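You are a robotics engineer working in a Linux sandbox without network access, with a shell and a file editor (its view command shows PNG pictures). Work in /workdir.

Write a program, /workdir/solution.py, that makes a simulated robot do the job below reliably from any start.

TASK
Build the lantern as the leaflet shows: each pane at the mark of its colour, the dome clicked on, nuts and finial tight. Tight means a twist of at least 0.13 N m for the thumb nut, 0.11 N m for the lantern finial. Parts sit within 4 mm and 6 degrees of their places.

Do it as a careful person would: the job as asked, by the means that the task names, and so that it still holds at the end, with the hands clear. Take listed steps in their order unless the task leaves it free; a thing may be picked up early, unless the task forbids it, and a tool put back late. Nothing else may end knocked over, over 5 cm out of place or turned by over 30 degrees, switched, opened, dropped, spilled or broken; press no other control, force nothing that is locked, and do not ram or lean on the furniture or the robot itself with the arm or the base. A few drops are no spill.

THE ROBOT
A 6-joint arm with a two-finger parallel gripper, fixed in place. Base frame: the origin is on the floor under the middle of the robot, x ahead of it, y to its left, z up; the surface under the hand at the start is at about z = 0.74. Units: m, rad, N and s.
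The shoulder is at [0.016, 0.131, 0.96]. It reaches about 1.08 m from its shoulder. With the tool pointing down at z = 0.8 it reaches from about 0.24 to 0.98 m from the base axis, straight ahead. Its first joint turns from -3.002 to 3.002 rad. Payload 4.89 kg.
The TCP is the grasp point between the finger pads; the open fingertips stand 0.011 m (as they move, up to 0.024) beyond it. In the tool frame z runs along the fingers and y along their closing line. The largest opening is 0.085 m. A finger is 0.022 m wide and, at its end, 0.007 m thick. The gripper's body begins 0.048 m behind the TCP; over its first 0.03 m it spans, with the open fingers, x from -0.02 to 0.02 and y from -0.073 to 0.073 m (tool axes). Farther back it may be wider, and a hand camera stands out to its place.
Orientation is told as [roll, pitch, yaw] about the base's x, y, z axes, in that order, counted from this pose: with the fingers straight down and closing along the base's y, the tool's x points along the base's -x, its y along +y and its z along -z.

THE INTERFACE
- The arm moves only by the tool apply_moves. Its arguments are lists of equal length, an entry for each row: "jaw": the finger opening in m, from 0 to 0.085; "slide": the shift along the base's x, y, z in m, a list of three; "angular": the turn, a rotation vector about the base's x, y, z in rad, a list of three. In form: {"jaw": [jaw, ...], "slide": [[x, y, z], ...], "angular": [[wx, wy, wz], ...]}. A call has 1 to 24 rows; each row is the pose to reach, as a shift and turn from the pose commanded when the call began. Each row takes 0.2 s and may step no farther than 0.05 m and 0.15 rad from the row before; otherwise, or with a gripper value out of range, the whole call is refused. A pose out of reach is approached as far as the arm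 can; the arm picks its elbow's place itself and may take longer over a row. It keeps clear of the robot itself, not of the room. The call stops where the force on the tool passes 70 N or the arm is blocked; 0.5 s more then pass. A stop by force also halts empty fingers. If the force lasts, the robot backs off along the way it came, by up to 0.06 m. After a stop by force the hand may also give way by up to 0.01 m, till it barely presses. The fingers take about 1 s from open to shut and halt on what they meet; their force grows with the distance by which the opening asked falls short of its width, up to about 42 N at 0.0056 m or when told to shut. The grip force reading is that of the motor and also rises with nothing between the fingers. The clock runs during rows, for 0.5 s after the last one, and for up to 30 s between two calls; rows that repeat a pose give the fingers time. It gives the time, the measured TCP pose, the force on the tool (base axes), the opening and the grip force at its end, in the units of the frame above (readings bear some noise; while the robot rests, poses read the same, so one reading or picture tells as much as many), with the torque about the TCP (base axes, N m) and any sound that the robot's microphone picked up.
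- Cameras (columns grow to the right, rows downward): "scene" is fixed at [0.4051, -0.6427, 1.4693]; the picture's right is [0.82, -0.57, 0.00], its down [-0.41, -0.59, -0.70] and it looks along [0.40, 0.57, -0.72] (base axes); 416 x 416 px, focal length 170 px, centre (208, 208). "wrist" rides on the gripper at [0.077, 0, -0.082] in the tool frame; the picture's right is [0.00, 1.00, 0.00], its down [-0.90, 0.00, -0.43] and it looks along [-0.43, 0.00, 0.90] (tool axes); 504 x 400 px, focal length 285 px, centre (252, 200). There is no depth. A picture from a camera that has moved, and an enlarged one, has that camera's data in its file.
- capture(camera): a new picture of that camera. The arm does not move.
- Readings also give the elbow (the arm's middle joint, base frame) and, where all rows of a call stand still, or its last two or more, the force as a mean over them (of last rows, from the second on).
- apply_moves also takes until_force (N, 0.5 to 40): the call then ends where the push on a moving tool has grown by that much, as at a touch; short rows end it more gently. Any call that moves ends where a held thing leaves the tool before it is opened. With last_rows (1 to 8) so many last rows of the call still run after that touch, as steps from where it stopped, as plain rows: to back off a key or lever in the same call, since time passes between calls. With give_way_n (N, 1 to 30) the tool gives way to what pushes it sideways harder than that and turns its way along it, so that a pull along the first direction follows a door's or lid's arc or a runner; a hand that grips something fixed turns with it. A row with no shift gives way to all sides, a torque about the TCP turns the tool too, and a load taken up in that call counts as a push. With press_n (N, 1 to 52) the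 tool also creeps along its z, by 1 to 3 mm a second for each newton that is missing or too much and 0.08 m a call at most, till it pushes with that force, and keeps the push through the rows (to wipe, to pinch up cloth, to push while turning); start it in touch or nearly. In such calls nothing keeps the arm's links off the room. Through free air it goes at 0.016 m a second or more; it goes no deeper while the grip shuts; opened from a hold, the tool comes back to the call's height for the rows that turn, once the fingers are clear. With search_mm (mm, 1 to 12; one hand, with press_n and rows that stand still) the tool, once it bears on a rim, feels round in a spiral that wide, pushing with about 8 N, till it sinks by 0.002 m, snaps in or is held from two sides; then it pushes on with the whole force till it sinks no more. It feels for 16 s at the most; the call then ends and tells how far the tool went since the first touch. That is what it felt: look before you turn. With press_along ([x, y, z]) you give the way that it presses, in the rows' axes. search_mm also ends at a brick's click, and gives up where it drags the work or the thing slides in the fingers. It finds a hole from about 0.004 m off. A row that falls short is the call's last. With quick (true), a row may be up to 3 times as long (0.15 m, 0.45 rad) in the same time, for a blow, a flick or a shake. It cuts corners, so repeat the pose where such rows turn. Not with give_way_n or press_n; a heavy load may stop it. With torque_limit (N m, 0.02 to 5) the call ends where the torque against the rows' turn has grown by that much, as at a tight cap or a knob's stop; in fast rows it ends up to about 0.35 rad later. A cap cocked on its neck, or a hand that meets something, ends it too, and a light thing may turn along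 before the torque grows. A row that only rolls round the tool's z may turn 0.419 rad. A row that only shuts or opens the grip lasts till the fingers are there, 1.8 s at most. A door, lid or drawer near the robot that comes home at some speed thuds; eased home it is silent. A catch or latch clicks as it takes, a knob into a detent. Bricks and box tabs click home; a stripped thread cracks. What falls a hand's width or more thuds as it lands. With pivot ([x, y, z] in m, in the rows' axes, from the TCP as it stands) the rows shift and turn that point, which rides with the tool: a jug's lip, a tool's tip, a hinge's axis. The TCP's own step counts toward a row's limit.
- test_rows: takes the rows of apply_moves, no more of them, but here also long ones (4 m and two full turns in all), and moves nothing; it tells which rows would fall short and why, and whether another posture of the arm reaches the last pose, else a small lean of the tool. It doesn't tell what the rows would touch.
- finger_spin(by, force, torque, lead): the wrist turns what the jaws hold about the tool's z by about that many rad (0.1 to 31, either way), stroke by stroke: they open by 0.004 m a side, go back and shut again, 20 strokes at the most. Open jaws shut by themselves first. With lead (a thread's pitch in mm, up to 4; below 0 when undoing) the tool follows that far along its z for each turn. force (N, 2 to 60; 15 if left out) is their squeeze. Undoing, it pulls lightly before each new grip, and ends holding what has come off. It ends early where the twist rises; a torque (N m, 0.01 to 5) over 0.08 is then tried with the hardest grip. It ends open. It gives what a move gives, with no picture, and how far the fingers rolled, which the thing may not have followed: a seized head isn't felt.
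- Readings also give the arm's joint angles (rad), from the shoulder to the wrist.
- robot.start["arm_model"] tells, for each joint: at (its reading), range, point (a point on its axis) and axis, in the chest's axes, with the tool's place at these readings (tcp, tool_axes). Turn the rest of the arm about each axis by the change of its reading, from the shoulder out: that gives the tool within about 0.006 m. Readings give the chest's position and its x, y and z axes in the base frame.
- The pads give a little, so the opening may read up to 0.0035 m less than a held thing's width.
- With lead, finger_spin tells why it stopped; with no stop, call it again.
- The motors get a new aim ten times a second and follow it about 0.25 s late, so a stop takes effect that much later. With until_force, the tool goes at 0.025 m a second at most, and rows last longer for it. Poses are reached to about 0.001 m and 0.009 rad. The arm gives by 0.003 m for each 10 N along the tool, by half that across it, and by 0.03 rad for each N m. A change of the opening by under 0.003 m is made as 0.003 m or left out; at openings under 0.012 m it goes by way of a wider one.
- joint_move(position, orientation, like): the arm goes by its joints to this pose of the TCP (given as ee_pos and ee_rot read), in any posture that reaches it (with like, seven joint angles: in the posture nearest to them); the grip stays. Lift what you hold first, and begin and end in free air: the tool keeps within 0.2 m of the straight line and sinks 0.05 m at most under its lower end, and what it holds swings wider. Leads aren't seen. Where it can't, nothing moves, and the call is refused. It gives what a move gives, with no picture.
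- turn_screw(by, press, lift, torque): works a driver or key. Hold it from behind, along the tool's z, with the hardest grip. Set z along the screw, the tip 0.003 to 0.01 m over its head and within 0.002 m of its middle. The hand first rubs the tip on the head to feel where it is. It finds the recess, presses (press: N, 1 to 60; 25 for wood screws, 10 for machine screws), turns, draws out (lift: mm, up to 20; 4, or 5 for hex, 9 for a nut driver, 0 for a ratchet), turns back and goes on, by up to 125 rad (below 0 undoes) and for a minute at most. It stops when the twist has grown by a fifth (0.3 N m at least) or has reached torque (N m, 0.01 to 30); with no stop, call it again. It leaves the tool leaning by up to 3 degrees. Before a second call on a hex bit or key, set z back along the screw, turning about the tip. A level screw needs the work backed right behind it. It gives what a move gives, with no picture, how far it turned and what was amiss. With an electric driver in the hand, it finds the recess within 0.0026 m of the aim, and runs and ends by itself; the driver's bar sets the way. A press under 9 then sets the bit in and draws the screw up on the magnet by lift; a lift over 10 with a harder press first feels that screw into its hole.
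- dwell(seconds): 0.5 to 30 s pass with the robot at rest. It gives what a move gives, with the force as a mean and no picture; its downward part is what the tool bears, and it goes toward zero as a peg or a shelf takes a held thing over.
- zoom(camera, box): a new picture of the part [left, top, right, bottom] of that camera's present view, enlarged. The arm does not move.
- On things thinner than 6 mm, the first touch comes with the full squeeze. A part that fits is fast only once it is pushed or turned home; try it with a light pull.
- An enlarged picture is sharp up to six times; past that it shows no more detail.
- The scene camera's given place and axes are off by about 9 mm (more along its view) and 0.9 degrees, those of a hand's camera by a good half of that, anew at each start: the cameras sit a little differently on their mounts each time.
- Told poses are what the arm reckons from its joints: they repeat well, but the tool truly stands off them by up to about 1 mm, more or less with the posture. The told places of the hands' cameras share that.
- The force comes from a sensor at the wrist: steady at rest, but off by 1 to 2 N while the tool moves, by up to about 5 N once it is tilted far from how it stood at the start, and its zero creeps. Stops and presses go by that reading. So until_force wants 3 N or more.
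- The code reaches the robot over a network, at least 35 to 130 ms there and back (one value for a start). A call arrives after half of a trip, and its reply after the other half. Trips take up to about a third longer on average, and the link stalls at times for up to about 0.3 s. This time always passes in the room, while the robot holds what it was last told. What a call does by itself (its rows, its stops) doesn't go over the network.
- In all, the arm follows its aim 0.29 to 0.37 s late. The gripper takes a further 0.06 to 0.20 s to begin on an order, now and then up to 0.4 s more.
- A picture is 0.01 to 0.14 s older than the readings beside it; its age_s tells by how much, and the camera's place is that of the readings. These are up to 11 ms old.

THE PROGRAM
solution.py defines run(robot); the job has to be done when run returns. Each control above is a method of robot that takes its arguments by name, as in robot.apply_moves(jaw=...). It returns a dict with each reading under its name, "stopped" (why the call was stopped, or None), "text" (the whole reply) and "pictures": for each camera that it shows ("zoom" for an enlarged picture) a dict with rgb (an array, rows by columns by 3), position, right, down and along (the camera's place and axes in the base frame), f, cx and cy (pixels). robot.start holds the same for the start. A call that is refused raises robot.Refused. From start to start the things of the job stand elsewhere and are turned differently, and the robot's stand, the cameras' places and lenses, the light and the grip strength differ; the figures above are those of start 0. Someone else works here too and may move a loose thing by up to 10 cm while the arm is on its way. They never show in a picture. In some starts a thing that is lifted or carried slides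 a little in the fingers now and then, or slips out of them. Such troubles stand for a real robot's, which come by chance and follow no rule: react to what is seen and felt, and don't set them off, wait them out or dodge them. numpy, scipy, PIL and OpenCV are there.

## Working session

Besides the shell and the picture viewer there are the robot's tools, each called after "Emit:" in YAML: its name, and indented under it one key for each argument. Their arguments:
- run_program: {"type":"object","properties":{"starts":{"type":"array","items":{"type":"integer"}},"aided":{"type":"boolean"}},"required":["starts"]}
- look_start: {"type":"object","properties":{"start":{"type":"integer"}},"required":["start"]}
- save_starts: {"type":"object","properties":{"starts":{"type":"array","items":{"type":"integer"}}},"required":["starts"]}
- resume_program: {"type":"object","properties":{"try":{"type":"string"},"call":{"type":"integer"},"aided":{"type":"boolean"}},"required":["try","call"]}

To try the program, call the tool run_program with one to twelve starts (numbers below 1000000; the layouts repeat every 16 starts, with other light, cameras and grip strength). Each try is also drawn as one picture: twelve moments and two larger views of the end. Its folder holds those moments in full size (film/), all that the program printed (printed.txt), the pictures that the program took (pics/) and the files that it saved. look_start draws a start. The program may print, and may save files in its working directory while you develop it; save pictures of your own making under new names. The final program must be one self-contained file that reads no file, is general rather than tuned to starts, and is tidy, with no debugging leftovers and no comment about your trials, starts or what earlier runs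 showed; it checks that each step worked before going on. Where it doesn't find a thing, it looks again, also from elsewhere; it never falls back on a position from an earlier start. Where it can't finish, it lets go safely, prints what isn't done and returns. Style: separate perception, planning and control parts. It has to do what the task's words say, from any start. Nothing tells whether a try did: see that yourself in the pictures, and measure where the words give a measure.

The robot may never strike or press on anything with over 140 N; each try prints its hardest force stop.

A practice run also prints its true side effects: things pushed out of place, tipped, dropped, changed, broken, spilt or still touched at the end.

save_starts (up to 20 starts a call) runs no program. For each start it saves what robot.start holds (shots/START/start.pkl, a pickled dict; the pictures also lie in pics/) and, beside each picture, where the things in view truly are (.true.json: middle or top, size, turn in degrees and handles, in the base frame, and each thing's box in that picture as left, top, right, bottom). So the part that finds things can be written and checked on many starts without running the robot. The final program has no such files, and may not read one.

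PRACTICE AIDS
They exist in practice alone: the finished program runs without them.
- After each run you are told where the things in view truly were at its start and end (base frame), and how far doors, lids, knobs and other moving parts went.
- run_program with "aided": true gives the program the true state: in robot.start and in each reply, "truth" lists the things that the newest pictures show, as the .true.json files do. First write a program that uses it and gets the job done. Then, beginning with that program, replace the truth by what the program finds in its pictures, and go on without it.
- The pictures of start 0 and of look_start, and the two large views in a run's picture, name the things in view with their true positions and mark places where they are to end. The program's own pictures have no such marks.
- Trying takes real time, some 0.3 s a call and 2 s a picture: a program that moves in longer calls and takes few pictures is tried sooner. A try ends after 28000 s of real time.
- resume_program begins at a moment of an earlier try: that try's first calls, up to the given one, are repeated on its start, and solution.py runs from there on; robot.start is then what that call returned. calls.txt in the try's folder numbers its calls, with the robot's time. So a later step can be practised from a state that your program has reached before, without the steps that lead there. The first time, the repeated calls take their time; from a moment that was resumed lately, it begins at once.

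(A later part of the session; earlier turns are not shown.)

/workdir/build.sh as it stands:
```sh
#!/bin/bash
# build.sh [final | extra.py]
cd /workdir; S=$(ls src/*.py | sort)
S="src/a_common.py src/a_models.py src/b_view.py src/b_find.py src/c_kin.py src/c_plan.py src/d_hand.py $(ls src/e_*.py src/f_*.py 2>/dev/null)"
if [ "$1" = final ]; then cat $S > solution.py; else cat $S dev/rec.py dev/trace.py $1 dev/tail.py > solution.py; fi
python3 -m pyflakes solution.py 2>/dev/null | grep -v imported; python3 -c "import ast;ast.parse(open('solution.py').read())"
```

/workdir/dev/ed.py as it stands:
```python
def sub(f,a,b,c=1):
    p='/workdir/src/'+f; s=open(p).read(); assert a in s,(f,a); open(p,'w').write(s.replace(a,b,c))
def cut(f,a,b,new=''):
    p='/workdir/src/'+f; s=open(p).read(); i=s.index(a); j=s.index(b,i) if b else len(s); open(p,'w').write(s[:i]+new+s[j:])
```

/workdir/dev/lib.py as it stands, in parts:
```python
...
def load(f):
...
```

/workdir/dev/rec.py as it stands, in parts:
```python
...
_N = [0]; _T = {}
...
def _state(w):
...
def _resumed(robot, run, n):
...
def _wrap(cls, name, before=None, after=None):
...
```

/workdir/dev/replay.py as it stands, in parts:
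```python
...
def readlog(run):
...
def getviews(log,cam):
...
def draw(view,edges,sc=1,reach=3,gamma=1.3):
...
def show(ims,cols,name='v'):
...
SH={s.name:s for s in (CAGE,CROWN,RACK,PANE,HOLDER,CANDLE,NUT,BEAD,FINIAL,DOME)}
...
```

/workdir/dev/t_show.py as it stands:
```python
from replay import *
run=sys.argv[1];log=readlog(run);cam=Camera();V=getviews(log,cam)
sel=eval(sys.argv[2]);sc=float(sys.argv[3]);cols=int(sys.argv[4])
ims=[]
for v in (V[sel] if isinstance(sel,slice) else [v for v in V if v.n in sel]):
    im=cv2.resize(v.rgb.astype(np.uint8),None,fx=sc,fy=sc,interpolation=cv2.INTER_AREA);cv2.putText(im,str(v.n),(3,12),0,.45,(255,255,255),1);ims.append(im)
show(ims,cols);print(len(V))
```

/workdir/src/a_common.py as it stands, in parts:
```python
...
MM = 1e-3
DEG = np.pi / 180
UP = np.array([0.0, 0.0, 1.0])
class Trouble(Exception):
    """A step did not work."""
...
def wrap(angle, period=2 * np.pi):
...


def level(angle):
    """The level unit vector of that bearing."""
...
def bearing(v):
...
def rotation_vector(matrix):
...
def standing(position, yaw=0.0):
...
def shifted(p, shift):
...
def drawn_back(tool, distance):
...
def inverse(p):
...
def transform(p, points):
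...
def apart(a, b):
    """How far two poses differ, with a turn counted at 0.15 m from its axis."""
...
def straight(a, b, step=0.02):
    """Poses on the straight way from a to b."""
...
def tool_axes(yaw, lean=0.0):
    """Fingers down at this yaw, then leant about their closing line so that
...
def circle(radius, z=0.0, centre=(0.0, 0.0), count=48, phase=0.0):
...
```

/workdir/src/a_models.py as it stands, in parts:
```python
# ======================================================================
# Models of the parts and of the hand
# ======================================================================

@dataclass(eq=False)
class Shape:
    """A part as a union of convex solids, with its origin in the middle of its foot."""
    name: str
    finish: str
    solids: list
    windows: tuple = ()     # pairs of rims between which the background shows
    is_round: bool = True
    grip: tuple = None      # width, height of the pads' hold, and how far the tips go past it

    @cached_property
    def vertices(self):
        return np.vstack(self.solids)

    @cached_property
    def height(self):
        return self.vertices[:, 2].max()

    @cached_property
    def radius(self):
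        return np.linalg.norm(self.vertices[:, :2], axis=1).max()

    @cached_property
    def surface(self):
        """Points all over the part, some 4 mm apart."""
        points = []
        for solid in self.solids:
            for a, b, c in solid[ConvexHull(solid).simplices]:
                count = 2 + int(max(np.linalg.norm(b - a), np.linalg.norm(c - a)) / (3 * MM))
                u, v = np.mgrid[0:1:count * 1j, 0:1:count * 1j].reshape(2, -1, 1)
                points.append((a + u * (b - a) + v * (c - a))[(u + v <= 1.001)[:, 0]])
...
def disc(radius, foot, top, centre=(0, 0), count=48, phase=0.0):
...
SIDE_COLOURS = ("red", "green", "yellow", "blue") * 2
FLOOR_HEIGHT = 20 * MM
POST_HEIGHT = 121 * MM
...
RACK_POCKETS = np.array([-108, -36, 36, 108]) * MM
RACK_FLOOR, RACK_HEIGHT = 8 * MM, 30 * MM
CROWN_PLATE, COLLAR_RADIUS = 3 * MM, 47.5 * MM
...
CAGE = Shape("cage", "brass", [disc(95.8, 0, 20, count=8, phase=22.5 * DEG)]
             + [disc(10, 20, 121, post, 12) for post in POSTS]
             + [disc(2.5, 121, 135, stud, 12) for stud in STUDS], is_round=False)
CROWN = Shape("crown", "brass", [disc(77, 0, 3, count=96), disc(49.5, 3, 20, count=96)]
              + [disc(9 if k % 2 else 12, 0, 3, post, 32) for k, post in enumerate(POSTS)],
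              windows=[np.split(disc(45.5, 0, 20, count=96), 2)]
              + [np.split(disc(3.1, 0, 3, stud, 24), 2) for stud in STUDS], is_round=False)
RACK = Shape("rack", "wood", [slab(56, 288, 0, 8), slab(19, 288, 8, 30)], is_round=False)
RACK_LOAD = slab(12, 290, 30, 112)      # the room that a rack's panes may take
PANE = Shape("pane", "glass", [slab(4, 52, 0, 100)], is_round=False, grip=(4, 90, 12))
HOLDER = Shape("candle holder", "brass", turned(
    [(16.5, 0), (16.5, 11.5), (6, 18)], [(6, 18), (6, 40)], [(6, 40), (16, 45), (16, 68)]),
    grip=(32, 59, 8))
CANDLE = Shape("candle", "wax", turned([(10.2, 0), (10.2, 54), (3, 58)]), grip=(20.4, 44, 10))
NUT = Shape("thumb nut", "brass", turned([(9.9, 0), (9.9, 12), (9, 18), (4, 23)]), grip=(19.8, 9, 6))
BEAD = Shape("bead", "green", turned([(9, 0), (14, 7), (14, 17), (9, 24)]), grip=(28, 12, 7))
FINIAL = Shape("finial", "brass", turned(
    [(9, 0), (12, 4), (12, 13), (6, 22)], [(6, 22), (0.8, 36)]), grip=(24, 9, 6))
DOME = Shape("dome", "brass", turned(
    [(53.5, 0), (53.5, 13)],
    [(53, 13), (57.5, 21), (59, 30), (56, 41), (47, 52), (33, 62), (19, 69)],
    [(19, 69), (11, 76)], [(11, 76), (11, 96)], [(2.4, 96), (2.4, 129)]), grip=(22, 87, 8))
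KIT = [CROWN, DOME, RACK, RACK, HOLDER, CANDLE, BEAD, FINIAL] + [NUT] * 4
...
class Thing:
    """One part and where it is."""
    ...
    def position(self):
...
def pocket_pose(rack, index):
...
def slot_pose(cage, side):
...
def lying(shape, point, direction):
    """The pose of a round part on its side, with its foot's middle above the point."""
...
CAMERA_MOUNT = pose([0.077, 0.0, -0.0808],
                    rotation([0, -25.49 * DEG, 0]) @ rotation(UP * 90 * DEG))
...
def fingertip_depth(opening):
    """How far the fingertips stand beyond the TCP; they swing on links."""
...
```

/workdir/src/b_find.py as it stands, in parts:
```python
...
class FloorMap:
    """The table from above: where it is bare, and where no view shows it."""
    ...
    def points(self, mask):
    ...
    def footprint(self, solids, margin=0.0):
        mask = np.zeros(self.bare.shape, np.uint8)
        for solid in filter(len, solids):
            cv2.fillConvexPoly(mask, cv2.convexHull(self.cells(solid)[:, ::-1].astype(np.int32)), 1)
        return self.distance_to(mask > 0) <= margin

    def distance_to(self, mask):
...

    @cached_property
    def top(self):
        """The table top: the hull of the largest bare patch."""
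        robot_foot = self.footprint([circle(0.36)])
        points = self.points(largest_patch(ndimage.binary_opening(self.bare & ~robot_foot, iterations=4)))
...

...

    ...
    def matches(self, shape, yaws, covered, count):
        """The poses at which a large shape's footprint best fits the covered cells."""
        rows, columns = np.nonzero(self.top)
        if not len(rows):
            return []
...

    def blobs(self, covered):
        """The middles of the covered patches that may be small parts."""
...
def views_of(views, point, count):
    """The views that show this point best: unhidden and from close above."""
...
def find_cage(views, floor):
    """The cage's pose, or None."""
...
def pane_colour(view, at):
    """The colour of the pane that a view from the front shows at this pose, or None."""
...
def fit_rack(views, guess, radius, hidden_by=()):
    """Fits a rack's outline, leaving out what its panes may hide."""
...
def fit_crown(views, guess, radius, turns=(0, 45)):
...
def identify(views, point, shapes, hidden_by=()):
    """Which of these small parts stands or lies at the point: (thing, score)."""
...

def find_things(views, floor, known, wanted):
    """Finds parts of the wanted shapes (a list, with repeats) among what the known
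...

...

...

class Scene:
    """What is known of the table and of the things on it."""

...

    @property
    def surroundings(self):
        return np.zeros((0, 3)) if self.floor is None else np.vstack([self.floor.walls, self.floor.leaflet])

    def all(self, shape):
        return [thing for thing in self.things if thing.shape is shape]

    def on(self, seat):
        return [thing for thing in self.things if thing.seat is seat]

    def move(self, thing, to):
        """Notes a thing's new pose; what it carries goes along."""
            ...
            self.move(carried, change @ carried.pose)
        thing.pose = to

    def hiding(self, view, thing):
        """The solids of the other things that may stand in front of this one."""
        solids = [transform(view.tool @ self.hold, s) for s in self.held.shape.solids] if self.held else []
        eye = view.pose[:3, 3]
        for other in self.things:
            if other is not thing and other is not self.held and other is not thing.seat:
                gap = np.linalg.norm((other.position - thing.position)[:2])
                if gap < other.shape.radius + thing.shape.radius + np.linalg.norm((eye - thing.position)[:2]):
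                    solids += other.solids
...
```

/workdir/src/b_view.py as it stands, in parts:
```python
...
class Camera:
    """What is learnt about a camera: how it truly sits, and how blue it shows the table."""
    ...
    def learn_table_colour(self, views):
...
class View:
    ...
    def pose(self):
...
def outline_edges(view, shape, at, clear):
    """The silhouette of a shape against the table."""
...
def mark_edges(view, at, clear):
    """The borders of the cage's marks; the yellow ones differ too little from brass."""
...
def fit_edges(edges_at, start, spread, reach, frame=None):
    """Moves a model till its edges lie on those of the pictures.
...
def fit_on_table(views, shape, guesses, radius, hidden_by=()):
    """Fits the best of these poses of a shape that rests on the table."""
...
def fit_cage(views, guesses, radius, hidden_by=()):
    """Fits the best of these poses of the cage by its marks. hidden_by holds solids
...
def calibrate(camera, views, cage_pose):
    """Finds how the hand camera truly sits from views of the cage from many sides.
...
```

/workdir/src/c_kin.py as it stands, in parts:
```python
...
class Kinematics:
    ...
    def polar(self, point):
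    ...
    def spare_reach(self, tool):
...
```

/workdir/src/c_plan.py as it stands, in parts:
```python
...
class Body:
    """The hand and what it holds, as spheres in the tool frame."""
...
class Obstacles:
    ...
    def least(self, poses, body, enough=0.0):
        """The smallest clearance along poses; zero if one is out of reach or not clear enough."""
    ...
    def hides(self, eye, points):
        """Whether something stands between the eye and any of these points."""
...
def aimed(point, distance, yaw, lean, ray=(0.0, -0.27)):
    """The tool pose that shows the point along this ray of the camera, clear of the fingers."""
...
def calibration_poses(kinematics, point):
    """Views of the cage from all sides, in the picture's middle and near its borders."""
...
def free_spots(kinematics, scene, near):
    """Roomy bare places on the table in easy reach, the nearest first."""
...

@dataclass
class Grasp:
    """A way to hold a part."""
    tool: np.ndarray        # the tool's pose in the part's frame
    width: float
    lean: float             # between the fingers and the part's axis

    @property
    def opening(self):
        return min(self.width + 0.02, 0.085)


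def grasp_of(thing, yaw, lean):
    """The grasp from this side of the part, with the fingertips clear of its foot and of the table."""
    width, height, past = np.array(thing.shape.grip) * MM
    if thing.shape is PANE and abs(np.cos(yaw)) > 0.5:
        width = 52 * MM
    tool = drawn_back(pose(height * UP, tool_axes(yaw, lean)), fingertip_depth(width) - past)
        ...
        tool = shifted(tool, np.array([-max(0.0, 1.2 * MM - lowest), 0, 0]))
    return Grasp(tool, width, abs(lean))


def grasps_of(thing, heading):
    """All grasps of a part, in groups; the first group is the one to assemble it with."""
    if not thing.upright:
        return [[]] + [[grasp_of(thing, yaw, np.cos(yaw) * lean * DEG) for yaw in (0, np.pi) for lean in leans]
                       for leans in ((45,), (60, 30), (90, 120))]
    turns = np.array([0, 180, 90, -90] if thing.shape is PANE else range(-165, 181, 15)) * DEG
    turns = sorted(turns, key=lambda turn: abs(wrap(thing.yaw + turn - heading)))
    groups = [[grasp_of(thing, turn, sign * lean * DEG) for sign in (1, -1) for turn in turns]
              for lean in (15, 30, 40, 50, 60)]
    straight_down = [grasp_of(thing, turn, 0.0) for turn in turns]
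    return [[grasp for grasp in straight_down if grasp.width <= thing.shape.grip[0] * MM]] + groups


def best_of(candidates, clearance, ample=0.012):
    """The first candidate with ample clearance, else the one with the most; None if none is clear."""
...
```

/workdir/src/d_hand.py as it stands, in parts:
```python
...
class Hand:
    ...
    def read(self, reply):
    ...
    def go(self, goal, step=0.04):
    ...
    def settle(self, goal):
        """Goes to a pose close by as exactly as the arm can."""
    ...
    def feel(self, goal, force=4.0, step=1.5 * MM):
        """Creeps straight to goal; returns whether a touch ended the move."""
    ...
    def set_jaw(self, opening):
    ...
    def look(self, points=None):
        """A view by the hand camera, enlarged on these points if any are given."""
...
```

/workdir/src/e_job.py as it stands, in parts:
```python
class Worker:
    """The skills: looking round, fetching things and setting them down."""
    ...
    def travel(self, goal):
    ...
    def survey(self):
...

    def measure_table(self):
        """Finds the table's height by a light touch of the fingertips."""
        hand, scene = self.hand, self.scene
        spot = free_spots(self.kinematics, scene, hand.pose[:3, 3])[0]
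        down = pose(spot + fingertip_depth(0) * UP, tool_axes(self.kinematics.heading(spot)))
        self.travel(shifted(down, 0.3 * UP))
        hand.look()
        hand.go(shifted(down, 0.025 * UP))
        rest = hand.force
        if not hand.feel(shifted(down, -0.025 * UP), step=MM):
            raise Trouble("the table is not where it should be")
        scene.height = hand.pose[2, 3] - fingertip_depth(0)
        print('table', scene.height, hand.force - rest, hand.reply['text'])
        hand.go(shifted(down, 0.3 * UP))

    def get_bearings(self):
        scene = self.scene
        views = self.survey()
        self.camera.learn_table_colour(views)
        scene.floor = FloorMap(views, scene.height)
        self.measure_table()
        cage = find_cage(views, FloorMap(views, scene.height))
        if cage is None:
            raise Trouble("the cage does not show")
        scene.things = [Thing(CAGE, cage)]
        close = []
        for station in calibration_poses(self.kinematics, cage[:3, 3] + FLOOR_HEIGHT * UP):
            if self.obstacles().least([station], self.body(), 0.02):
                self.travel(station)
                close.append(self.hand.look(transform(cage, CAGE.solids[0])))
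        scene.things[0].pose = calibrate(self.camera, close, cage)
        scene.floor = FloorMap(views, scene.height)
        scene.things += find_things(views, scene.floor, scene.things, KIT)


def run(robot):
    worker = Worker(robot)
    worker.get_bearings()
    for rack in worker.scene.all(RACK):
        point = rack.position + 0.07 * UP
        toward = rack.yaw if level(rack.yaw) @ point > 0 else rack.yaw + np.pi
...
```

View /workdir/dev/v.png

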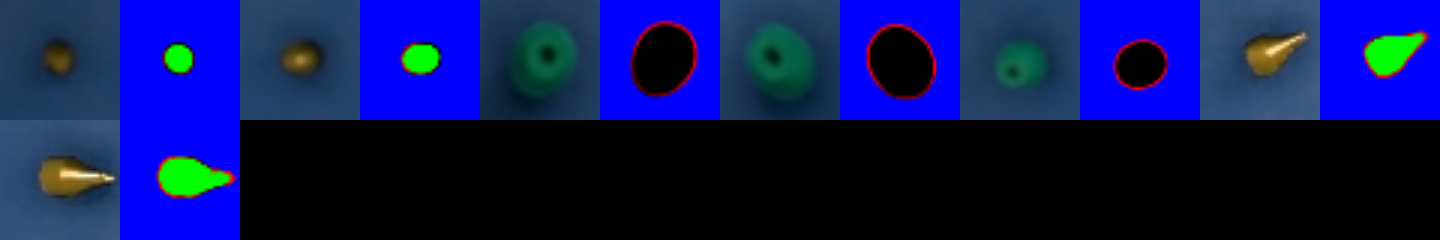

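```bash
cd /workdir/dev; python3 - <<'E'
from ed import *
cut('b_find.py','def find_things(','class Scene','''def find_things(views, table, known, wanted, closer):
    """Finds parts of the wanted shapes (a list, with repeats) among what the known things
    leave unexplained. table is the map of the whole table; closer(point) gives closer
    views of a point where these leave a doubt."""
    floor, found = FloorMap(views, table.height), []

    def solids():
        return [solid for thing in known + found for solid in thing.solids]

    def unexplained():
        return floor.covered_on(table) & ~floor.footprint(solids() + [table.leaflet], 6 * MM)

    def missing(shape):
        return wanted.count(shape) - sum(thing.shape is shape for thing in found)

    def is_new(point):
        return all(np.linalg.norm((thing.middle - point)[:2]) > 0.02 for thing in known + found)

    for shape, yaws in ((CROWN, range(0, 45, 5)), (DOME, [0]), (RACK, range(0, 180, 3))):
        for _ in range(missing(shape)):
            for guess in floor.matches(shape, np.array(yaws) * DEG, unexplained(), 3):
                near = views_of(views, guess[:3, 3], 4)
                fit = (fit_rack(near, guess, 0.012) if shape is RACK else
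                       fit_crown(near, guess, 0.012) if shape is CROWN else
                       fit_on_table(near, shape, [guess], 0.012))
                if fit.share > 0.4:
                    found.append(Thing(shape, fit.pose))
                    break

    small = [shape for shape in SMALL_PARTS if shape in wanted]
    tall = solids() + [transform(t.pose, RACK_LOAD) for t in known + found if t.shape is RACK]
    guesses = [(*identify(views_of(views, point, 3), point, small, tall), point)
               for point in (floor.blobs(unexplained()) if small else [])]
    for thing, score, point in sorted(guesses, key=lambda guess: -guess[1]):
        if score > 0.1 and any(map(missing, small)) and is_new(thing.middle):
            if score < 0.7 or not missing(thing.shape):
                thing, score = identify(closer(point), point, list(filter(missing, small)), tall)
            if score > 0.55 and is_new(thing.middle):
                found.append(thing)
    return found


def fit_thing(views, thing, radius, hidden_by):
    """Fits a thing that should be within radius of where it was."""
    if thing.shape is CAGE:
        return fit_cage(views, [thing.pose], radius, hidden_by)
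    if thing.shape is RACK:
        return fit_rack(views, thing.pose, radius, hidden_by)
    return fit_on_table(views, thing.shape, [thing.pose], radius, hidden_by)


def fit_in_hand(view, shape, hold, reach):
    """Fits a held part; the pads leave it free to slide and to turn about their closing line."""
    clear = view.clear(finger_margin=1.5 * MM)
    pads = view.tool @ pose([0, 0, 0.012])
    return fit_edges(lambda at: outline_edges(view, shape, at, clear), view.tool @ hold,
                     (0.3 * DEG, 1.5 * DEG, 0.3 * DEG, 1.5 * MM, 0.6 * MM, 1.5 * MM), reach, pads)


''')
sub('b_find.py','''    @cached_property
    def covered(self):
        return (self.shown > 0) & ~self.bare & (self.inside > 0.01)
''','''    def covered_on(self, table):
        return (self.shown > 0) & ~self.bare & (table.inside > 0.01)

    @cached_property
    def covered(self):
        return self.covered_on(self)
''')
sub('b_find.py','''        rows, columns = np.nonzero(self.top)
''','''        rows, columns = np.nonzero(self.shown)
''')
sub('b_find.py','''    @property
    def surroundings''','''    @property
    def cage(self):
        return self.all(CAGE)[0]

    @property
    def surroundings''')
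sub('b_find.py','''        thing.pose = to
''','''        thing.pose = to

    def refit(self, thing, views, radius=0.012):
        """Updates a thing's pose from new views; returns whether they show it there."""
        fit = fit_thing(views, thing, radius, self.hiding(views[0], thing))
        if fit.share < 0.5 or fit.count < 30:
            return False
        self.move(thing, fit.pose)
        return True
''')
sub('a_models.py','KIT = [','SMALL_PARTS = (HOLDER, CANDLE, NUT, BEAD, FINIAL)\nKIT = [')
sub('a_models.py','''    @property
    def yaw(self):''','''    @property
    def middle(self):
        return transform(self.pose, self.shape.height / 2 * UP)

    @property
    def vertices(self):
        return transform(self.pose, self.shape.vertices)

    @property
    def yaw(self):''')
cut('c_plan.py','@dataclass\nclass Grasp','def grasp_of','''@dataclass
class Grasp:
    """A way to hold a part."""
    tool: np.ndarray        # the tool's pose in the part's frame
    width: float
    lean: float             # between the fingers and the part's axis
    approach: float         # the length of the last, straight stretch
    final: bool             # whether the part can be assembled with it

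    @property
    def opening(self):
        return min(self.width + 0.018, 0.085)


''')
sub('c_plan.py','''    if thing.shape is PANE and abs(np.cos(yaw)) > 0.5:
''','''    by_edges = thing.shape is PANE and abs(np.cos(yaw)) > 0.5
    if by_edges:
''')
sub('c_plan.py','''    return Grasp(tool, width, abs(lean))''','''    approach = thing.shape.height - height + past + 0.022
    return Grasp(tool, width, abs(lean), approach, lean == 0 and not by_edges)''')
cut('c_plan.py','def grasps_of(','def best_of','''def grasps_of(thing, heading):
    """All grasps of a part, in groups from the most to the least welcome."""
    if not thing.upright:
        return [[grasp_of(thing, yaw, np.cos(yaw) * lean * DEG) for yaw in (0, np.pi) for lean in leans]
                for leans in ((45,), (60, 30), (90, 120))]
    turns = np.array([0, 180, 90, -90] if thing.shape is PANE else range(-165, 181, 15)) * DEG
    turns = sorted(turns, key=lambda turn: abs(wrap(thing.yaw + turn - heading)))
    straight_down = [grasp_of(thing, turn, 0.0) for turn in turns]
    return [[grasp for grasp in straight_down if grasp.final]] + [
        [grasp_of(thing, turn, sign * lean * DEG) for sign in (1, -1) for turn in turns]
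        for lean in (15, 30, 40, 50, 60)]


''')
s=open('/workdir/src/c_plan.py').read()+'''def lift_of(thing):
    """How far a part must rise straight up before it is free."""
    return RACK_HEIGHT - RACK_FLOOR + 0.012 if thing.seat else 0.015


def choose_grasp(obstacles, thing, can_set_down):
    """The most welcome grasp that is in reach and clear of everything."""
    def clearance(grasp):
        tool = thing.pose @ grasp.tool
        way_in = straight(drawn_back(tool, grasp.approach), tool)
        gap = obstacles.least(way_in, Body(grasp.opening), 2 * MM)
        gap = gap and min(gap, obstacles.least([shifted(tool, lift_of(thing) * UP)], Body(grasp.width)))
        return gap if gap and (grasp.final or can_set_down(grasp)) else 0.0

    for group in grasps_of(thing, obstacles.kinematics.heading(thing.position)):
        grasp = best_of(group, clearance)
        if grasp:
            return grasp
    raise Trouble(f"no grasp reaches the {thing}")


def spun(at, count=24):
    return [at @ standing((0, 0, 0), k * 2 * np.pi / count) for k in range(count)]


def choose_placing(obstacles, targets, hold, opening, rise, wish=0.0):
    """Of these poses for a held part, the one that the hand can best bring it to from
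    rise above it. wish is the wanted yaw of the tool, counted from the arm's heading."""
    def clearance(target):
        tool = target @ inverse(hold)
        return obstacles.least([tool, shifted(tool, rise * UP), drawn_back(tool, 0.03)], body, 2 * MM)

    def awkwardness(target):
        tool = target @ inverse(hold)
        return abs(wrap(bearing(tool[:3, 1]) - np.pi / 2 - obstacles.kinematics.heading(tool[:3, 3]) - wish))

    body = Body(opening)
    return best_of(sorted(targets, key=awkwardness), clearance)


'''
open('/workdir/src/c_plan.py','w').write(s)
s=open('/workdir/src/e_job.py').read()
i=s.index('    def measure_table')
s=s[:i]+'''    def measure_table(self):
        """Finds the table's height by a light touch of the fingertips."""
        hand, scene = self.hand, self.scene
        spot = free_spots(self.kinematics, scene, hand.pose[:3, 3])[0]
        down = pose(spot + fingertip_depth(0) * UP, tool_axes(self.kinematics.heading(spot)))
        self.travel(shifted(down, 0.3 * UP))
        hand.go(shifted(down, 0.02 * UP))
        if not hand.feel(shifted(down, -0.02 * UP), step=MM):
            raise Trouble("the table is not where it should be")
        scene.height = hand.pose[2, 3] - fingertip_depth(0)
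        hand.go(shifted(down, 0.3 * UP))

    def get_bearings(self):
        """Surveys the table, calibrates the hand camera and finds all the parts."""
        scene = self.scene
        views = self.survey()
        self.camera.learn_table_colour(views)
        scene.floor = FloorMap(views, scene.height)
        self.measure_table()
        cage = find_cage(views, FloorMap(views, scene.height))
        if cage is None:
            raise Trouble("the cage does not show")
        scene.things = [Thing(CAGE, cage)]
        close = []
        for station in calibration_poses(self.kinematics, cage[:3, 3] + FLOOR_HEIGHT * UP):
            if self.obstacles().least([station], self.body(), 0.02):
                self.travel(station)
                close.append(self.hand.look(transform(cage, CAGE.solids[0])))
        scene.cage.pose = calibrate(self.camera, close, cage)
        scene.floor = FloorMap(views, scene.height)
        scene.things += find_things(views, scene.floor, scene.things, KIT, self.close_views)
        for rack in scene.all(RACK):
            self.read_rack(rack)

    def observe(self, points, distance, directions, subject=()):
        """An enlarged view of the points, from the first of these directions (yaw, lean)
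        that is in reach and unhindered; None if there is none."""
        middle = (points.min(axis=0) + points.max(axis=0)) / 2
        obstacles, others, body = self.obstacles(), self.obstacles(*subject), self.body()
        for farther in (1.0, 1.3):
            for yaw, lean in directions:
                station = aimed(middle, farther * distance, yaw, lean)
                if (obstacles.least([station], body, 0.025)
                        and not others.hides((station @ CAMERA_MOUNT)[:3, 3], [middle])):
                    self.travel(station)
                    return self.hand.look(points)
        return None

    def close_views(self, point, radius=0.04, distance=0.33):
        """Views of a place from two sides."""
        heading = self.kinematics.heading(point)
        views = [self.observe(point + disc(radius / MM, 0, 50), distance,
                              [(heading + side * turn, lean) for lean in (0.15, 0.4, 0.65) for turn in (1.0, 0.4)])
                 for side in (1, -1)]
        return [view for view in views if view]

    def read_rack(self, rack):
        """Looks at a rack from the front and notes which panes it holds."""
        scene = self.scene
        panes = scene.on(rack)
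        away = rack.yaw if level(rack.yaw) @ rack.position > 0 else rack.yaw + np.pi
        view = self.observe(transform(rack.pose, np.vstack([RACK.vertices, RACK_LOAD])), 0.4,
                            [(away + turn, lean) for lean in (0.55, 0.7, 0.4) for turn in (0, -0.3, 0.3)],
                            [rack] + panes)
        if view is None or not scene.refit(rack, [view]):
            return False
        places = [pocket_pose(rack, index) for index in range(len(RACK_POCKETS))]
        seen = [Thing(PANE, at, pane_colour(view, at), rack) for at in places]
        scene.things += [pane for pane in seen if pane.colour]
        return True

    # ---------------------------------------------------------------- fetching

    def search(self, thing):
        raise Trouble(f"the {thing} is gone")

    def reach_for(self, thing):
        """Brings the open hand to just short of a grasp of the thing, and returns that grasp."""
        hand, scene = self.hand, self.scene
        for _ in range(4):
            grasp = choose_grasp(self.obstacles(thing), thing,
                                 lambda g: self.resting_place(thing, inverse(g.tool), g) is not None)
            hand.set_jaw(grasp.opening)
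            self.travel(drawn_back(thing.pose @ grasp.tool, grasp.approach))
            expected = thing.pose
            if thing.seat:
                shown = scene.refit(thing.seat, [hand.look()], 4 * MM)
            else:
                shown = scene.refit(thing, [hand.look(np.vstack([thing.vertices + d for d in circle(0.012, count=4)]))])
            if not shown:
                self.search(thing)
            elif apart(expected, thing.pose) < 8 * MM:
                return grasp
        raise Trouble(f"the {thing} does not stay put")

    def pick_up(self, thing, grasp):
        hand, scene = self.hand, self.scene
        tool = thing.pose @ grasp.tool
        hand.settle(drawn_back(tool, grasp.approach - 0.012))
        if hand.feel(tool, 6.0, 4 * MM):
            raise Trouble(f"the fingers met something on their way to the {thing}")
        hand.settle(tool)
        hand.set_jaw(0.0)
        if not grasp.width - 4.5 * MM < hand.width < grasp.width + 2 * MM:
            raise Trouble(f"the {thing} is not between the fingers")
        lift = lift_of(thing)
        scene.held, scene.hold, thing.seat = thing, inverse(grasp.tool), None
        hand.go(shifted(tool, lift * UP), 0.012)
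        self.check_hold()

    def held_points(self):
        return transform(self.hand.pose @ self.scene.hold, self.scene.held.shape.vertices)

    def check_hold(self):
        """Measures how the held part sits in the fingers."""
        scene = self.scene
        view = self.hand.look(self.held_points())
        fit = fit_in_hand(view, scene.held.shape, scene.hold, 3 * MM)
        if fit.count > 30:
            scene.hold = inverse(view.tool) @ fit.pose

    def fetch(self, thing):
        """Takes a part in the grasp that assembles it, by way of a better place if need be."""
        for _ in range(4):
            grasp = self.reach_for(thing)
            self.pick_up(thing, grasp)
            if grasp.final:
                return
            self.set_down(grasp)
        raise Trouble(f"the {thing} cannot be taken from above")

    # ---------------------------------------------------------------- placing

    def resting_place(self, thing, hold, grasp):
        """Where the part, so held, can be set down to be taken anew: (pose, seat), or None."""
        scene, obstacles = self.scene, self.obstacles(thing)
        if thing.shape is PANE:
            pockets = [(pocket_pose(rack, index), rack) for rack in scene.all(RACK)
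                       for index in range(len(RACK_POCKETS))]
            for at, rack in sorted(pockets, key=lambda p: abs(self.kinematics.polar(p[0][:3, 3])[0] - 0.6)):
                vacant = all(apart(pose(at[:3, 3]), pose(pane.position)) > 0.03 for pane in scene.on(rack))
                if vacant and self.kinematics.spare_reach(pose(at[:3, 3] + 0.16 * UP, tool_axes(0))) > 0:
                    target = choose_placing(obstacles, spun(at, 2), hold, grasp.opening, 0.04)
                    if target is not None:
                        return target, rack
            return None
        for spot in free_spots(self.kinematics, scene, thing.position)[:3]:
            inward = self.kinematics.heading(spot) + np.pi
            targets = (spun(pose(spot)) if grasp.lean < 75 * DEG else
                       [lying(thing.shape, spot, inward + turn) for turn in (0.5, -0.5, 1.0, -1.0)])
            target = choose_placing(obstacles, targets, hold, grasp.opening, 0.03)
            if target is not None:
                return target, None
        return None

    def set_down(self, grasp):
        """Sets the held part down in a free pocket or on a free spot."""
        scene = self.scene
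        place = self.resting_place(scene.held, scene.hold, grasp)
        if place is None:
            raise Trouble(f"there is no room to set the {scene.held} down")
        target, rack = place
        if rack:
            self.insert(rack, target, RACK_HEIGHT - RACK_FLOOR)
        else:
            self.travel(shifted(target, 0.02 * UP) @ inverse(scene.hold))
            self.check_hold()
            self.lower(target, 0.012)
        self.let_go(rack)

    def line_up(self, seat, target, rise):
        """Brings the held part to rise above the target, which belongs to seat. Returns the
        target as it is after a last look."""
        hand, scene = self.hand, self.scene
        local = inverse(seat.pose) @ target
        for _ in range(4):
            self.travel(shifted(seat.pose @ local, rise * UP) @ inverse(scene.hold))
            self.check_hold()
            if not scene.refit(seat, [hand.look(seat.vertices)], 6 * MM):
                self.search(seat)
                continue
            above = shifted(seat.pose @ local, rise * UP) @ inverse(scene.hold)
            if apart(above, hand.pose) < 5 * MM:
                hand.settle(above)
                return seat.pose @ local
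        raise Trouble(f"the {seat} does not stay put")

    def lower(self, target, rise, force=4.0):
        """Lowers the held part from rise above the target till it rests; returns how high it stays."""
        hand = self.hand
        tool = target @ inverse(self.scene.hold)
        hand.settle(shifted(tool, rise * UP))
        if rise < 0.012 or not hand.feel(shifted(tool, 4 * MM * UP), force + 2, 3 * MM):
            hand.feel(shifted(tool, -4 * MM * UP), force, 0.8 * MM)
        return hand.pose[2, 3] - tool[2, 3]

    def insert(self, seat, target, depth):
        """Lowers the held part into or onto seat, which it meets depth above the target."""
        for _ in range(3):
            target = self.line_up(seat, target, depth + 0.012)
            if self.lower(target, depth + 5 * MM) < 2.5 * MM:
                return
            self.hand.go(shifted(target, (depth + 0.012) * UP) @ inverse(self.scene.hold), 0.015)
        raise Trouble(f"the {self.scene.held} does not go in")

    def let_go(self, seat):
        hand, scene = self.hand, self.scene
        thing = scene.held
        thing.pose, thing.seat, scene.held = hand.pose @ scene.hold, seat, None
        hand.set_jaw(min(hand.width + 0.014, 0.085))
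        top = (thing.vertices @ -hand.pose[:3, 2]).max() + hand.pose[:3, 3] @ hand.pose[:3, 2]
        hand.go(drawn_back(hand.pose, top + fingertip_depth(hand.jaw) + 0.015), 0.02)

    def place(self, seat, targets, depth, wish=0.0):
        """Puts the held part at the best of these equivalent poses."""
        target = choose_placing(self.obstacles(), targets, self.scene.hold, self.hand.width + 0.014,
                                depth + 0.012, wish)
        if target is None:
            raise Trouble(f"the place of the {self.scene.held} is out of reach")
        self.insert(seat, target, depth)


'''
open('/workdir/src/e_job.py','w').write(s)
open('/workdir/src/f_steps.py','w').write('''# ======================================================================
# The job
# ======================================================================

def fit_holder(worker):
    scene = worker.scene
    worker.fetch(scene.all(HOLDER)[0])
    worker.place(scene.cage, spun(scene.cage.pose @ pose(FLOOR_HEIGHT * UP)), 9 * MM)
    worker.let_go(scene.cage)


def fit_candle(worker):
    scene = worker.scene
    worker.fetch(scene.all(CANDLE)[0])
    worker.place(scene.cage, spun(scene.cage.pose @ pose((FLOOR_HEIGHT + 48 * MM) * UP)), 20 * MM)
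    worker.let_go(scene.cage)


def fit_pane(worker, side):
    scene = worker.scene
    loose = [pane for pane in scene.all(PANE) if pane.seat is not scene.cage and pane.colour == SIDE_COLOURS[side]]
    worker.fetch(min(loose, key=lambda pane: worker.kinematics.polar(pane.position)[0]))
    worker.place(scene.cage, spun(slot_pose(scene.cage, side), 2), POST_HEIGHT - FLOOR_HEIGHT)
    worker.let_go(scene.cage)


def run(robot):
    worker = Worker(robot)
    worker.get_bearings()
    fit_holder(worker)
    fit_candle(worker)
    for side in (3, 2, 1, 0, 7, 6, 5, 4):
        fit_pane(worker, side)
''')
E
cat > trace.py <<'E'
_LOG = open('trace.txt', 'w')
def _p(*a): print(f'[{_N[0]}]', *a, file=_LOG, flush=True)
def _mm(v): return np.round(np.asarray(v) * 1000, 1)
def _d(a, b): return f'{_mm(b[:3,3]-a[:3,3])} r{np.round(np.degrees(rotation_vector(b[:3,:3]@a[:3,:3].T)),1)}'
def _save(w, label):
    import gzip
    _pk.dump(_state(w), gzip.open(f'state_{_N[0]}.pkl', 'wb', 1)); _p(f'--- t={w.hand.reply["time_s"]:.0f} {label}')
for _f in [k for k in list(globals()) if k in ('fit_holder', 'fit_candle', 'fit_pane', 'fit_crown_on', 'fit_nut', 'fit_dome', 'fit_bead', 'fit_finial')]:
    _wrap(None, _f, before=lambda w, *a, _f=_f: _save(w, f'{_f} {a}'))
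_wrap(Worker, 'get_bearings', after=lambda r, w: _p([f'{t}' for t in w.scene.things]))
_wrap(None, 'fit_thing', after=lambda r, views, t, *a: _p('  refit', t, _d(t.pose, r.pose), f'{r.share:.2f} {r.count}'))
_wrap(None, 'fit_in_hand', after=lambda r, v, s, hold, *a: _p('  hold', s.name, _d(hold, inverse(v.tool) @ r.pose), f'{r.share:.2f} {r.count} w{v.opening*1000:.1f}'))
_wrap(None, 'choose_grasp', after=lambda r, o, t, *a: _p('  grasp', t, t.position.round(3), f'lean {r.lean/DEG:.0f} w {r.width*1000:.0f}'))
_wrap(Worker, 'lower', after=lambda r, w, *a: _p('  lower', _mm(r), w.hand.force))
def _stop(r, h, *a, **k):
    if r: _p('    stop:', r[:60], h.force)
_wrap(Hand, 'call', after=_stop)
_init = Trouble.__init__
def _ti(s, *a): _p('TROUBLE', *a); _init(s, *a)
Trouble.__init__ = _ti
E
cd ..; ./build.sh
```

```text
(no output)
```

Emit:
run_program:
  starts: [4]
  aided: true

```text
start 4: the program crashed; ended at 220 s after 120 calls; force stops 0; side effects: lantern candle is still touched; picture: runs/011_start4/film.png
truly, at the start (base frame, m): lantern cage middle [0.553, 0.26, 0.807], turned -87.0 degrees; lantern pane middle [0.629, 0.654, 0.798], turned 3.0 degrees; lantern pane middle [0.632, 0.582, 0.798], turned 3.0 degrees; lantern pane middle [0.636, 0.51, 0.798], turned 3.0 degrees; lantern pane middle [0.639, 0.438, 0.798], turned 3.0 degrees; lantern pane middle [0.767, 0.553, 0.798], turned 20.0 degrees; lantern pane middle [0.792, 0.485, 0.798], turned 20.0 degrees; lantern pane middle [0.816, 0.417, 0.798], turned 20.0 degrees; lantern pane middle [0.841, 0.349, 0.798], turned 20.0 degrees; candle holder middle [0.493, 0.407, 0.774], turned 68.0 degrees; short candle middle [0.731, 0.097, 0.769], turned -133.0 degrees; lantern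 crown middle [0.534, 0.013, 0.75], turned 136.0 degrees; lantern bead middle [0.919, -0.147, 0.752], turned 34.0 degrees; thumb nut middle [0.578, -0.158, 0.751], turned -13.0 degrees; thumb nut middle [0.765, -0.245, 0.751], turned 37.0 degrees; thumb nut middle [0.676, -0.162, 0.751], turned 140.0 degrees
truly, at the end (base frame, m): lantern cage middle [0.553, 0.26, 0.807], turned -87.0 degrees; lantern pane middle [0.629, 0.654, 0.798], turned 3.0 degrees; lantern pane middle [0.632, 0.582, 0.798], turned 3.0 degrees; lantern pane middle [0.636, 0.51, 0.798], turned 3.0 degrees; lantern pane middle [0.639, 0.438, 0.798], turned 3.0 degrees; lantern pane middle [0.767, 0.553, 0.798], turned 20.0 degrees; lantern pane middle [0.792, 0.485, 0.798], turned 20.0 degrees; lantern pane middle [0.816, 0.417, 0.798], turned 20.0 degrees; lantern pane middle [0.841, 0.349, 0.798], turned 20.0 degrees; candle holder middle [0.552, 0.26, 0.794], turned 27.0 degrees; short candle middle [0.553, 0.259, 0.868], turned -115.0 degrees; lantern crown middle [0.534, 0.013, 0.75], turned 136.0 degrees; lantern dome middle [0.869, -0.046, 0.804], turned 6.0 degrees; pane holder middle [0.634, 0.546, 0.755], turned -87.0 degrees; pane holder middle [0.804, 0.451, 0.755], turned -70.0 degrees
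Traceback (most recent call last):
  File "solution.py", line 1740, in run
    _run(_Rec(robot))
    ~~~~^^^^^^^^^^^^^
  File "solution.py", line 1669, in run
    fit_candle(worker)
    ~~~~~~~~~~^^^^^^^^
  File "solution.py", line 1714, in f
    r = fn(*a, **k)
  File "solution.py", line 1653, in fit_candle
    worker.place(scene.cage, spun(scene.cage.pose @ pose((FLOOR_HEIGHT + 48 * MM) * UP)), 20 * MM)
    ~~~~~~~~~~~~^^^^^^^^^^^^^^^^^^^^^^^^^^^^^^^^^^^^^^^^^^^^^^^^^^^^^^^^^^^^^^^^^^^^^^^^^^^^^^^^^^
  File "solution.py", line 1636, in place
    self.insert(seat, target, depth)
    ~~~~~~~~~~~^^^^^^^^^^^^^^^^^^^^^
  File "solution.py", line 1620, in insert
    raise Trouble(f"the {self.scene.held} does not go in")
<run_path>.Trouble: the candle does not go in
```

```bash
cd /workdir; cat $(ls -d runs/* | tail -1)/trace.txt
```

```text
[28]     stop: stopped in row 24: the force on the tool changed by as much  [0.1 0.7 0.8]
[56]   refit rack [-0.5  0.8  0. ] r[ 0.   0.  -0.3] 1.00 78
[58]   refit rack [-2.7 -0.5  0. ] r[0.  0.  0.3] 1.00 79
[58] ['cage', 'crown', 'dome', 'rack', 'rack', 'candle holder', 'candle', 'thumb nut', 'bead', 'thumb nut', 'thumb nut', 'thumb nut', 'finial', 'yellow pane', 'blue pane', 'red pane', 'green pane', 'green pane', 'red pane', 'yellow pane', 'blue pane']
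[58] --- t=128 fit_holder ()
[58]   grasp candle holder [0.494 0.406 0.74 ] lean 0 w 32
[61]   refit candle holder [0.8 0.3 0. ] r[0. 0. 0.] 0.60 102
[69]   hold candle holder [-2.3 -0.4 -0.2] r[ 0.  -1.9  0. ] 0.70 88 w31.9
[71]   hold candle holder [ 1.   0.  -0.4] r[-0.   0.7  0. ] 0.28 35 w31.9
[72]   refit cage [ 0.2 -0.1  0. ] r[0.  0.  0.1] 0.88 209
[78]     stop: stopped in row 7: the force on the tool changed by as much a [0.1 0.2 0.4]
[78]   lower 0.3 [0.1 0.2 0.4]
[80] --- t=162 fit_candle ()
[80]   grasp candle [0.732 0.096 0.74 ] lean 0 w 20
[83]   refit candle [ 0.7 -0.4  0. ] r[0. 0. 0.] 1.00 132
[91]   hold candle [-0.5 -0.1 -1.3] r[-0.3 -1.2 -0. ] 0.97 77 w20.5
[93]   hold candle [-0.3 -0.3  0.2] r[ 0.  -0.2  0. ] 0.18 14 w20.5
[94]   refit cage [-0.2 -0.1  0. ] r[ 0.  0. -0.] 0.85 257
[99]     stop: stopped in row 5: the force on the tool changed by as much a [0.1 1.4 0.9]
[99]   lower 3.4 [0.1 1.4 0.9]
[102]   hold candle [ 0. -0. -0.] r[-0.  0. -0.] 0.13 10 w20.5
[103]   refit cage [0.3 0.1 0. ] r[ 0.  0. -0.] 0.84 252
[109]     stop: stopped in row 6: the force on the tool changed by as much a [-0.3  0.6  1.8]
[109]   lower 3.0 [-0.3  0.6  1.8]
[112]   hold candle [ 0.1 -0.  -0.1] r[-0.   0.1 -0. ] 0.17 13 w20.5
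[113]   refit cage [-0.1  0.   0. ] r[0. 0. 0.] 0.85 257
[119]     stop: stopped in row 5: the force on the tool changed by as much a [0.5 0.3 0.6]
[119]   lower 3.3 [0.5 0.3 0.6]
[120] TROUBLE the candle does not go in
```

```bash
cd /workdir/dev; cat > t_ov.py <<'E'
# overlay: t_ov.py run n,n,n [scale] [cols]  -> draws logged model outlines
from replay import *
run=sys.argv[1];ns=eval(sys.argv[2]);sc=float(sys.argv[3]) if len(sys.argv)>3 else 1;cols=int(sys.argv[4]) if len(sys.argv)>4 else 3
log=readlog(run);f=open(f'/workdir/runs/{run}/fits.pkl','rb');F={}
while True:
    try: n,name,P,camd=pickle.load(f);F.setdefault(n,[]).append((name,P,camd))
    except Exception: break
cam=Camera();cam.__dict__.update(list(F.values())[-1][0][2]);V={v.n:v for v in getviews(log,cam)};ims=[]
for n in ns:
    v=V[n];E=[]
    for name,P,_ in F.get(n,[]):
        E+=mark_edges(v,P,v.clear()) if name=='cage' else outline_edges(v,SH[name],P,v.clear(finger_margin=1.5*MM))
    im=draw(v,E,sc);cv2.putText(im,str(n),(3,12),0,.45,(255,255,255),1);ims.append(im)
show(ims,cols)
E
cat >> trace.py <<'E'
_FIT = open('fits.pkl', 'wb')
def _fit(name, r, view): _pk.dump((_N[0], name, r.pose, dict(view.camera.__dict__)), _FIT); _FIT.flush()
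_wrap(None, 'fit_thing', after=lambda r, views, t, *a: _fit(t.shape.name, r, views[0]))
_wrap(None, 'fit_in_hand', after=lambda r, v, s, *a: _fit(s.name, r, v))
E
python3 t_show.py 011_start4 '[61,69,71,83,91,93]' 1 3
```

```text
38
```

View /workdir/dev/v.png

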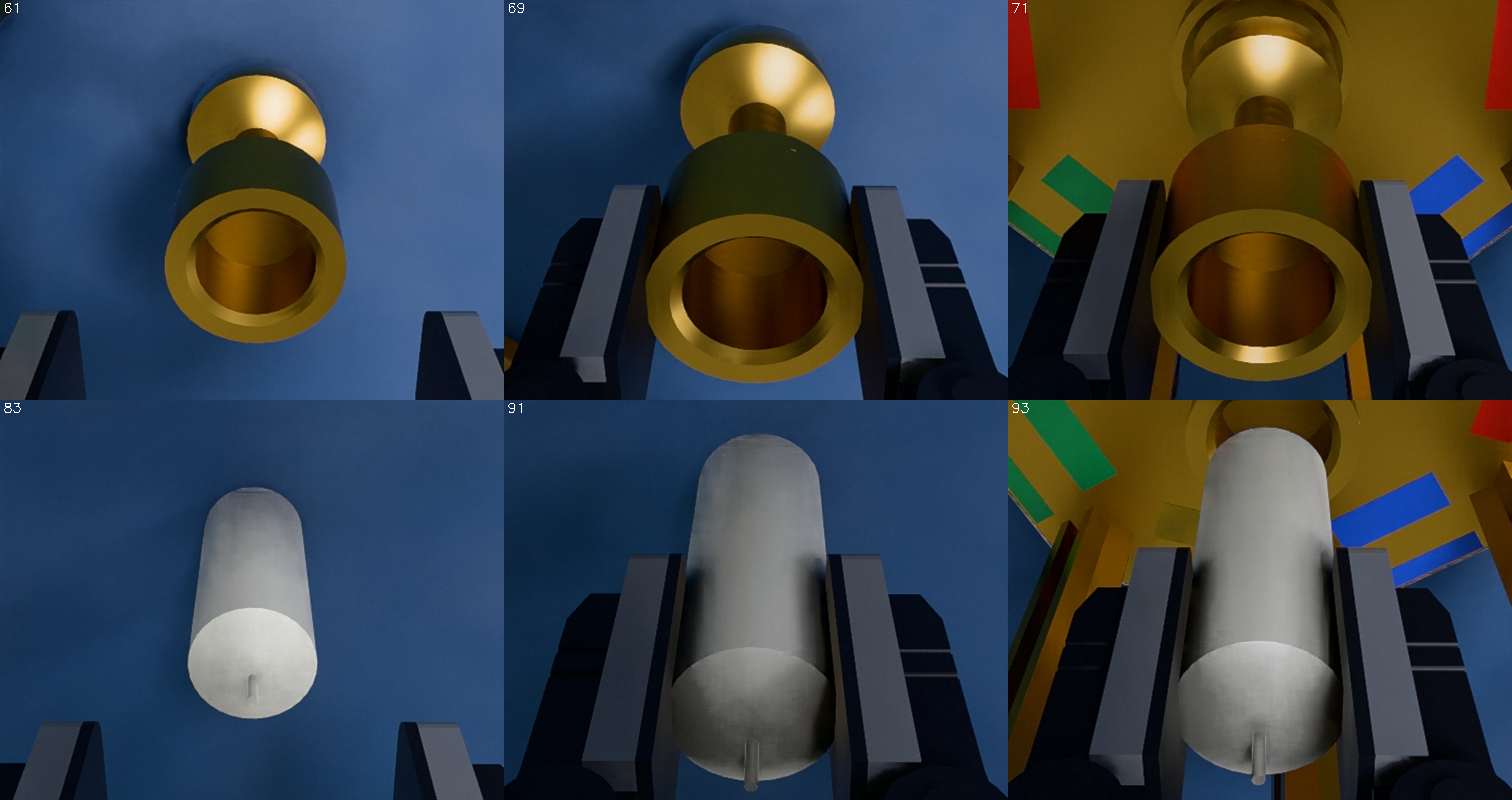

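```bash
cd /workdir/dev; python3 - <<'E'
from ed import *
sub('f_steps.py','48 * MM) * UP)), 20 * MM','50 * MM) * UP)), 18 * MM')
sub('c_plan.py','''    if not thing.upright:
        return [[''','''    if thing.shape is CROWN:
        grasps = [collar_grasp(at * DEG, flip) for at in np.arange(0, 360, 22.5) for flip in (0, np.pi)]
        return [sorted(grasps, key=lambda grasp: abs(wrap(bearing(-(thing.pose @ grasp.tool)[:3, 0]) - heading)))]
    if not thing.upright:
        return [[''')
sub('c_plan.py','''def grasps_of(''','''def collar_grasp(angle, flip):
    """The crown is too wide for the fingers; they pinch its collar."""
    tips = pose(COLLAR_RADIUS * level(angle) + (CROWN_PLATE + 2 * MM) * UP, tool_axes(angle + np.pi / 2 + flip))
    return Grasp(drawn_back(tips, fingertip_depth(5 * MM)), 5 * MM, 0.0, 0.06, True)


def grasps_of(''')
sub('e_job.py','''        if fit.count > 30:
''','''        if fit.count > 30 and scene.held.shape is CROWN:
''')
sub('b_find.py','''    return fit_edges(lambda at: outline_edges(view, shape, at, clear), view.tool @ hold,
                     (0.3 * DEG, 1.5 * DEG, 0.3 * DEG, 1.5 * MM, 0.6 * MM, 1.5 * MM), reach, pads)''','''    askew = 2 * DEG if shape is CROWN else 0.3 * DEG
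    return fit_edges(lambda at: outline_edges(view, shape, at, clear), view.tool @ hold,
                     (askew, 1.5 * DEG, askew, 1.5 * MM, 0.6 * MM, 1.5 * MM), reach, pads)''')
E
cat > x1.py <<'E'
def run(robot):
    worker = _resumed(robot, '011_start4', 80)
    fit_candle(worker)
    for side in (3, 2, 1, 0, 7, 6, 5, 4):
        fit_pane(worker, side)
    _save(worker,'end')
E
cd ..; ./build.sh dev/x1.py; sed -n '78,82p' runs/011_start4/calls.txt | cut -c1-150
```

```text
78 158.9 s apply_moves
79 160.5 s apply_moves
80 162.2 s apply_moves
81 163.6 s apply_moves
82 166.8 s apply_moves
```

Emit:
resume_program:
  try: "011_start4"
  call: 80
  aided: true

```text
start 4: the program crashed; ended at 397 s after 125 calls; force stops 0; side effects: lantern pane is still touched; picture: runs/012_start4/film.png
truly, at the start (base frame, m): lantern cage middle [0.553, 0.26, 0.807], turned -87.0 degrees; lantern pane middle [0.629, 0.654, 0.798], turned 3.0 degrees; lantern pane middle [0.632, 0.582, 0.798], turned 3.0 degrees; lantern pane middle [0.636, 0.51, 0.798], turned 3.0 degrees; lantern pane middle [0.639, 0.438, 0.798], turned 3.0 degrees; lantern pane middle [0.767, 0.553, 0.798], turned 20.0 degrees; lantern pane middle [0.792, 0.485, 0.798], turned 20.0 degrees; lantern pane middle [0.816, 0.417, 0.798], turned 20.0 degrees; lantern pane middle [0.841, 0.349, 0.798], turned 20.0 degrees; candle holder middle [0.493, 0.407, 0.774], turned 68.0 degrees; short candle middle [0.731, 0.097, 0.769], turned -133.0 degrees; lantern crown middle [0.534, 0.013, 0.75], turned 136.0 degrees; lantern bead middle [0.919, -0.147, 0.752], turned 34.0 degrees; thumb nut middle [0.578, -0.158, 0.751], turned -13.0 degrees; thumb nut middle [0.765, -0.245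, 0.751], turned 37.0 degrees; thumb nut middle [0.676, -0.162, 0.751], turned 140.0 degrees
truly, at the end (base frame, m): lantern cage middle [0.553, 0.26, 0.807], turned -87.0 degrees; lantern pane middle [0.629, 0.654, 0.798], turned 3.0 degrees; lantern pane middle [0.549, 0.333, 0.918], turned -86.0 degrees; lantern pane middle [0.504, 0.204, 0.81], turned -132.0 degrees; lantern pane middle [0.479, 0.255, 0.81], turned 3.0 degrees; lantern pane middle [0.767, 0.553, 0.798], turned 20.0 degrees; lantern pane middle [0.792, 0.485, 0.798], turned 20.0 degrees; lantern pane middle [0.816, 0.417, 0.798], turned 20.0 degrees; lantern pane middle [0.497, 0.309, 0.81], turned 138.0 degrees; candle holder middle [0.552, 0.26, 0.794], turned 27.0 degrees; short candle middle [0.552, 0.259, 0.839], turned -114.0 degrees; lantern crown middle [0.534, 0.013, 0.75], turned 136.0 degrees; lantern dome middle [0.869, -0.046, 0.804], turned 6.0 degrees; pane holder middle [0.634, 0.546, 0.755], turned -87.0 degrees; pane holder middle [0.804, 0.451, 0.755], turned -70.0 degrees
Traceback (most recent call last):
  File "solution.py", line 1760, in run
    _run(_Rec(robot))
    ~~~~^^^^^^^^^^^^^
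  File "solution.py", line 1756, in run
    fit_pane(worker, side)
    ~~~~~~~~^^^^^^^^^^^^^^
  File "solution.py", line 1724, in f
    r = fn(*a, **k)
  File "solution.py", line 1671, in fit_pane
    worker.place(scene.cage, spun(slot_pose(scene.cage, side), 2), POST_HEIGHT - FLOOR_HEIGHT)
    ~~~~~~~~~~~~^^^^^^^^^^^^^^^^^^^^^^^^^^^^^^^^^^^^^^^^^^^^^^^^^^^^^^^^^^^^^^^^^^^^^^^^^^^^^^
  File "solution.py", line 1646, in place
    self.insert(seat, target, depth)
    ~~~~~~~~~~~^^^^^^^^^^^^^^^^^^^^^
  File "solution.py", line 1630, in insert
    raise Trouble(f"the {self.scene.held} does not go in")
<run_path>.Trouble: the red pane does not go in
```

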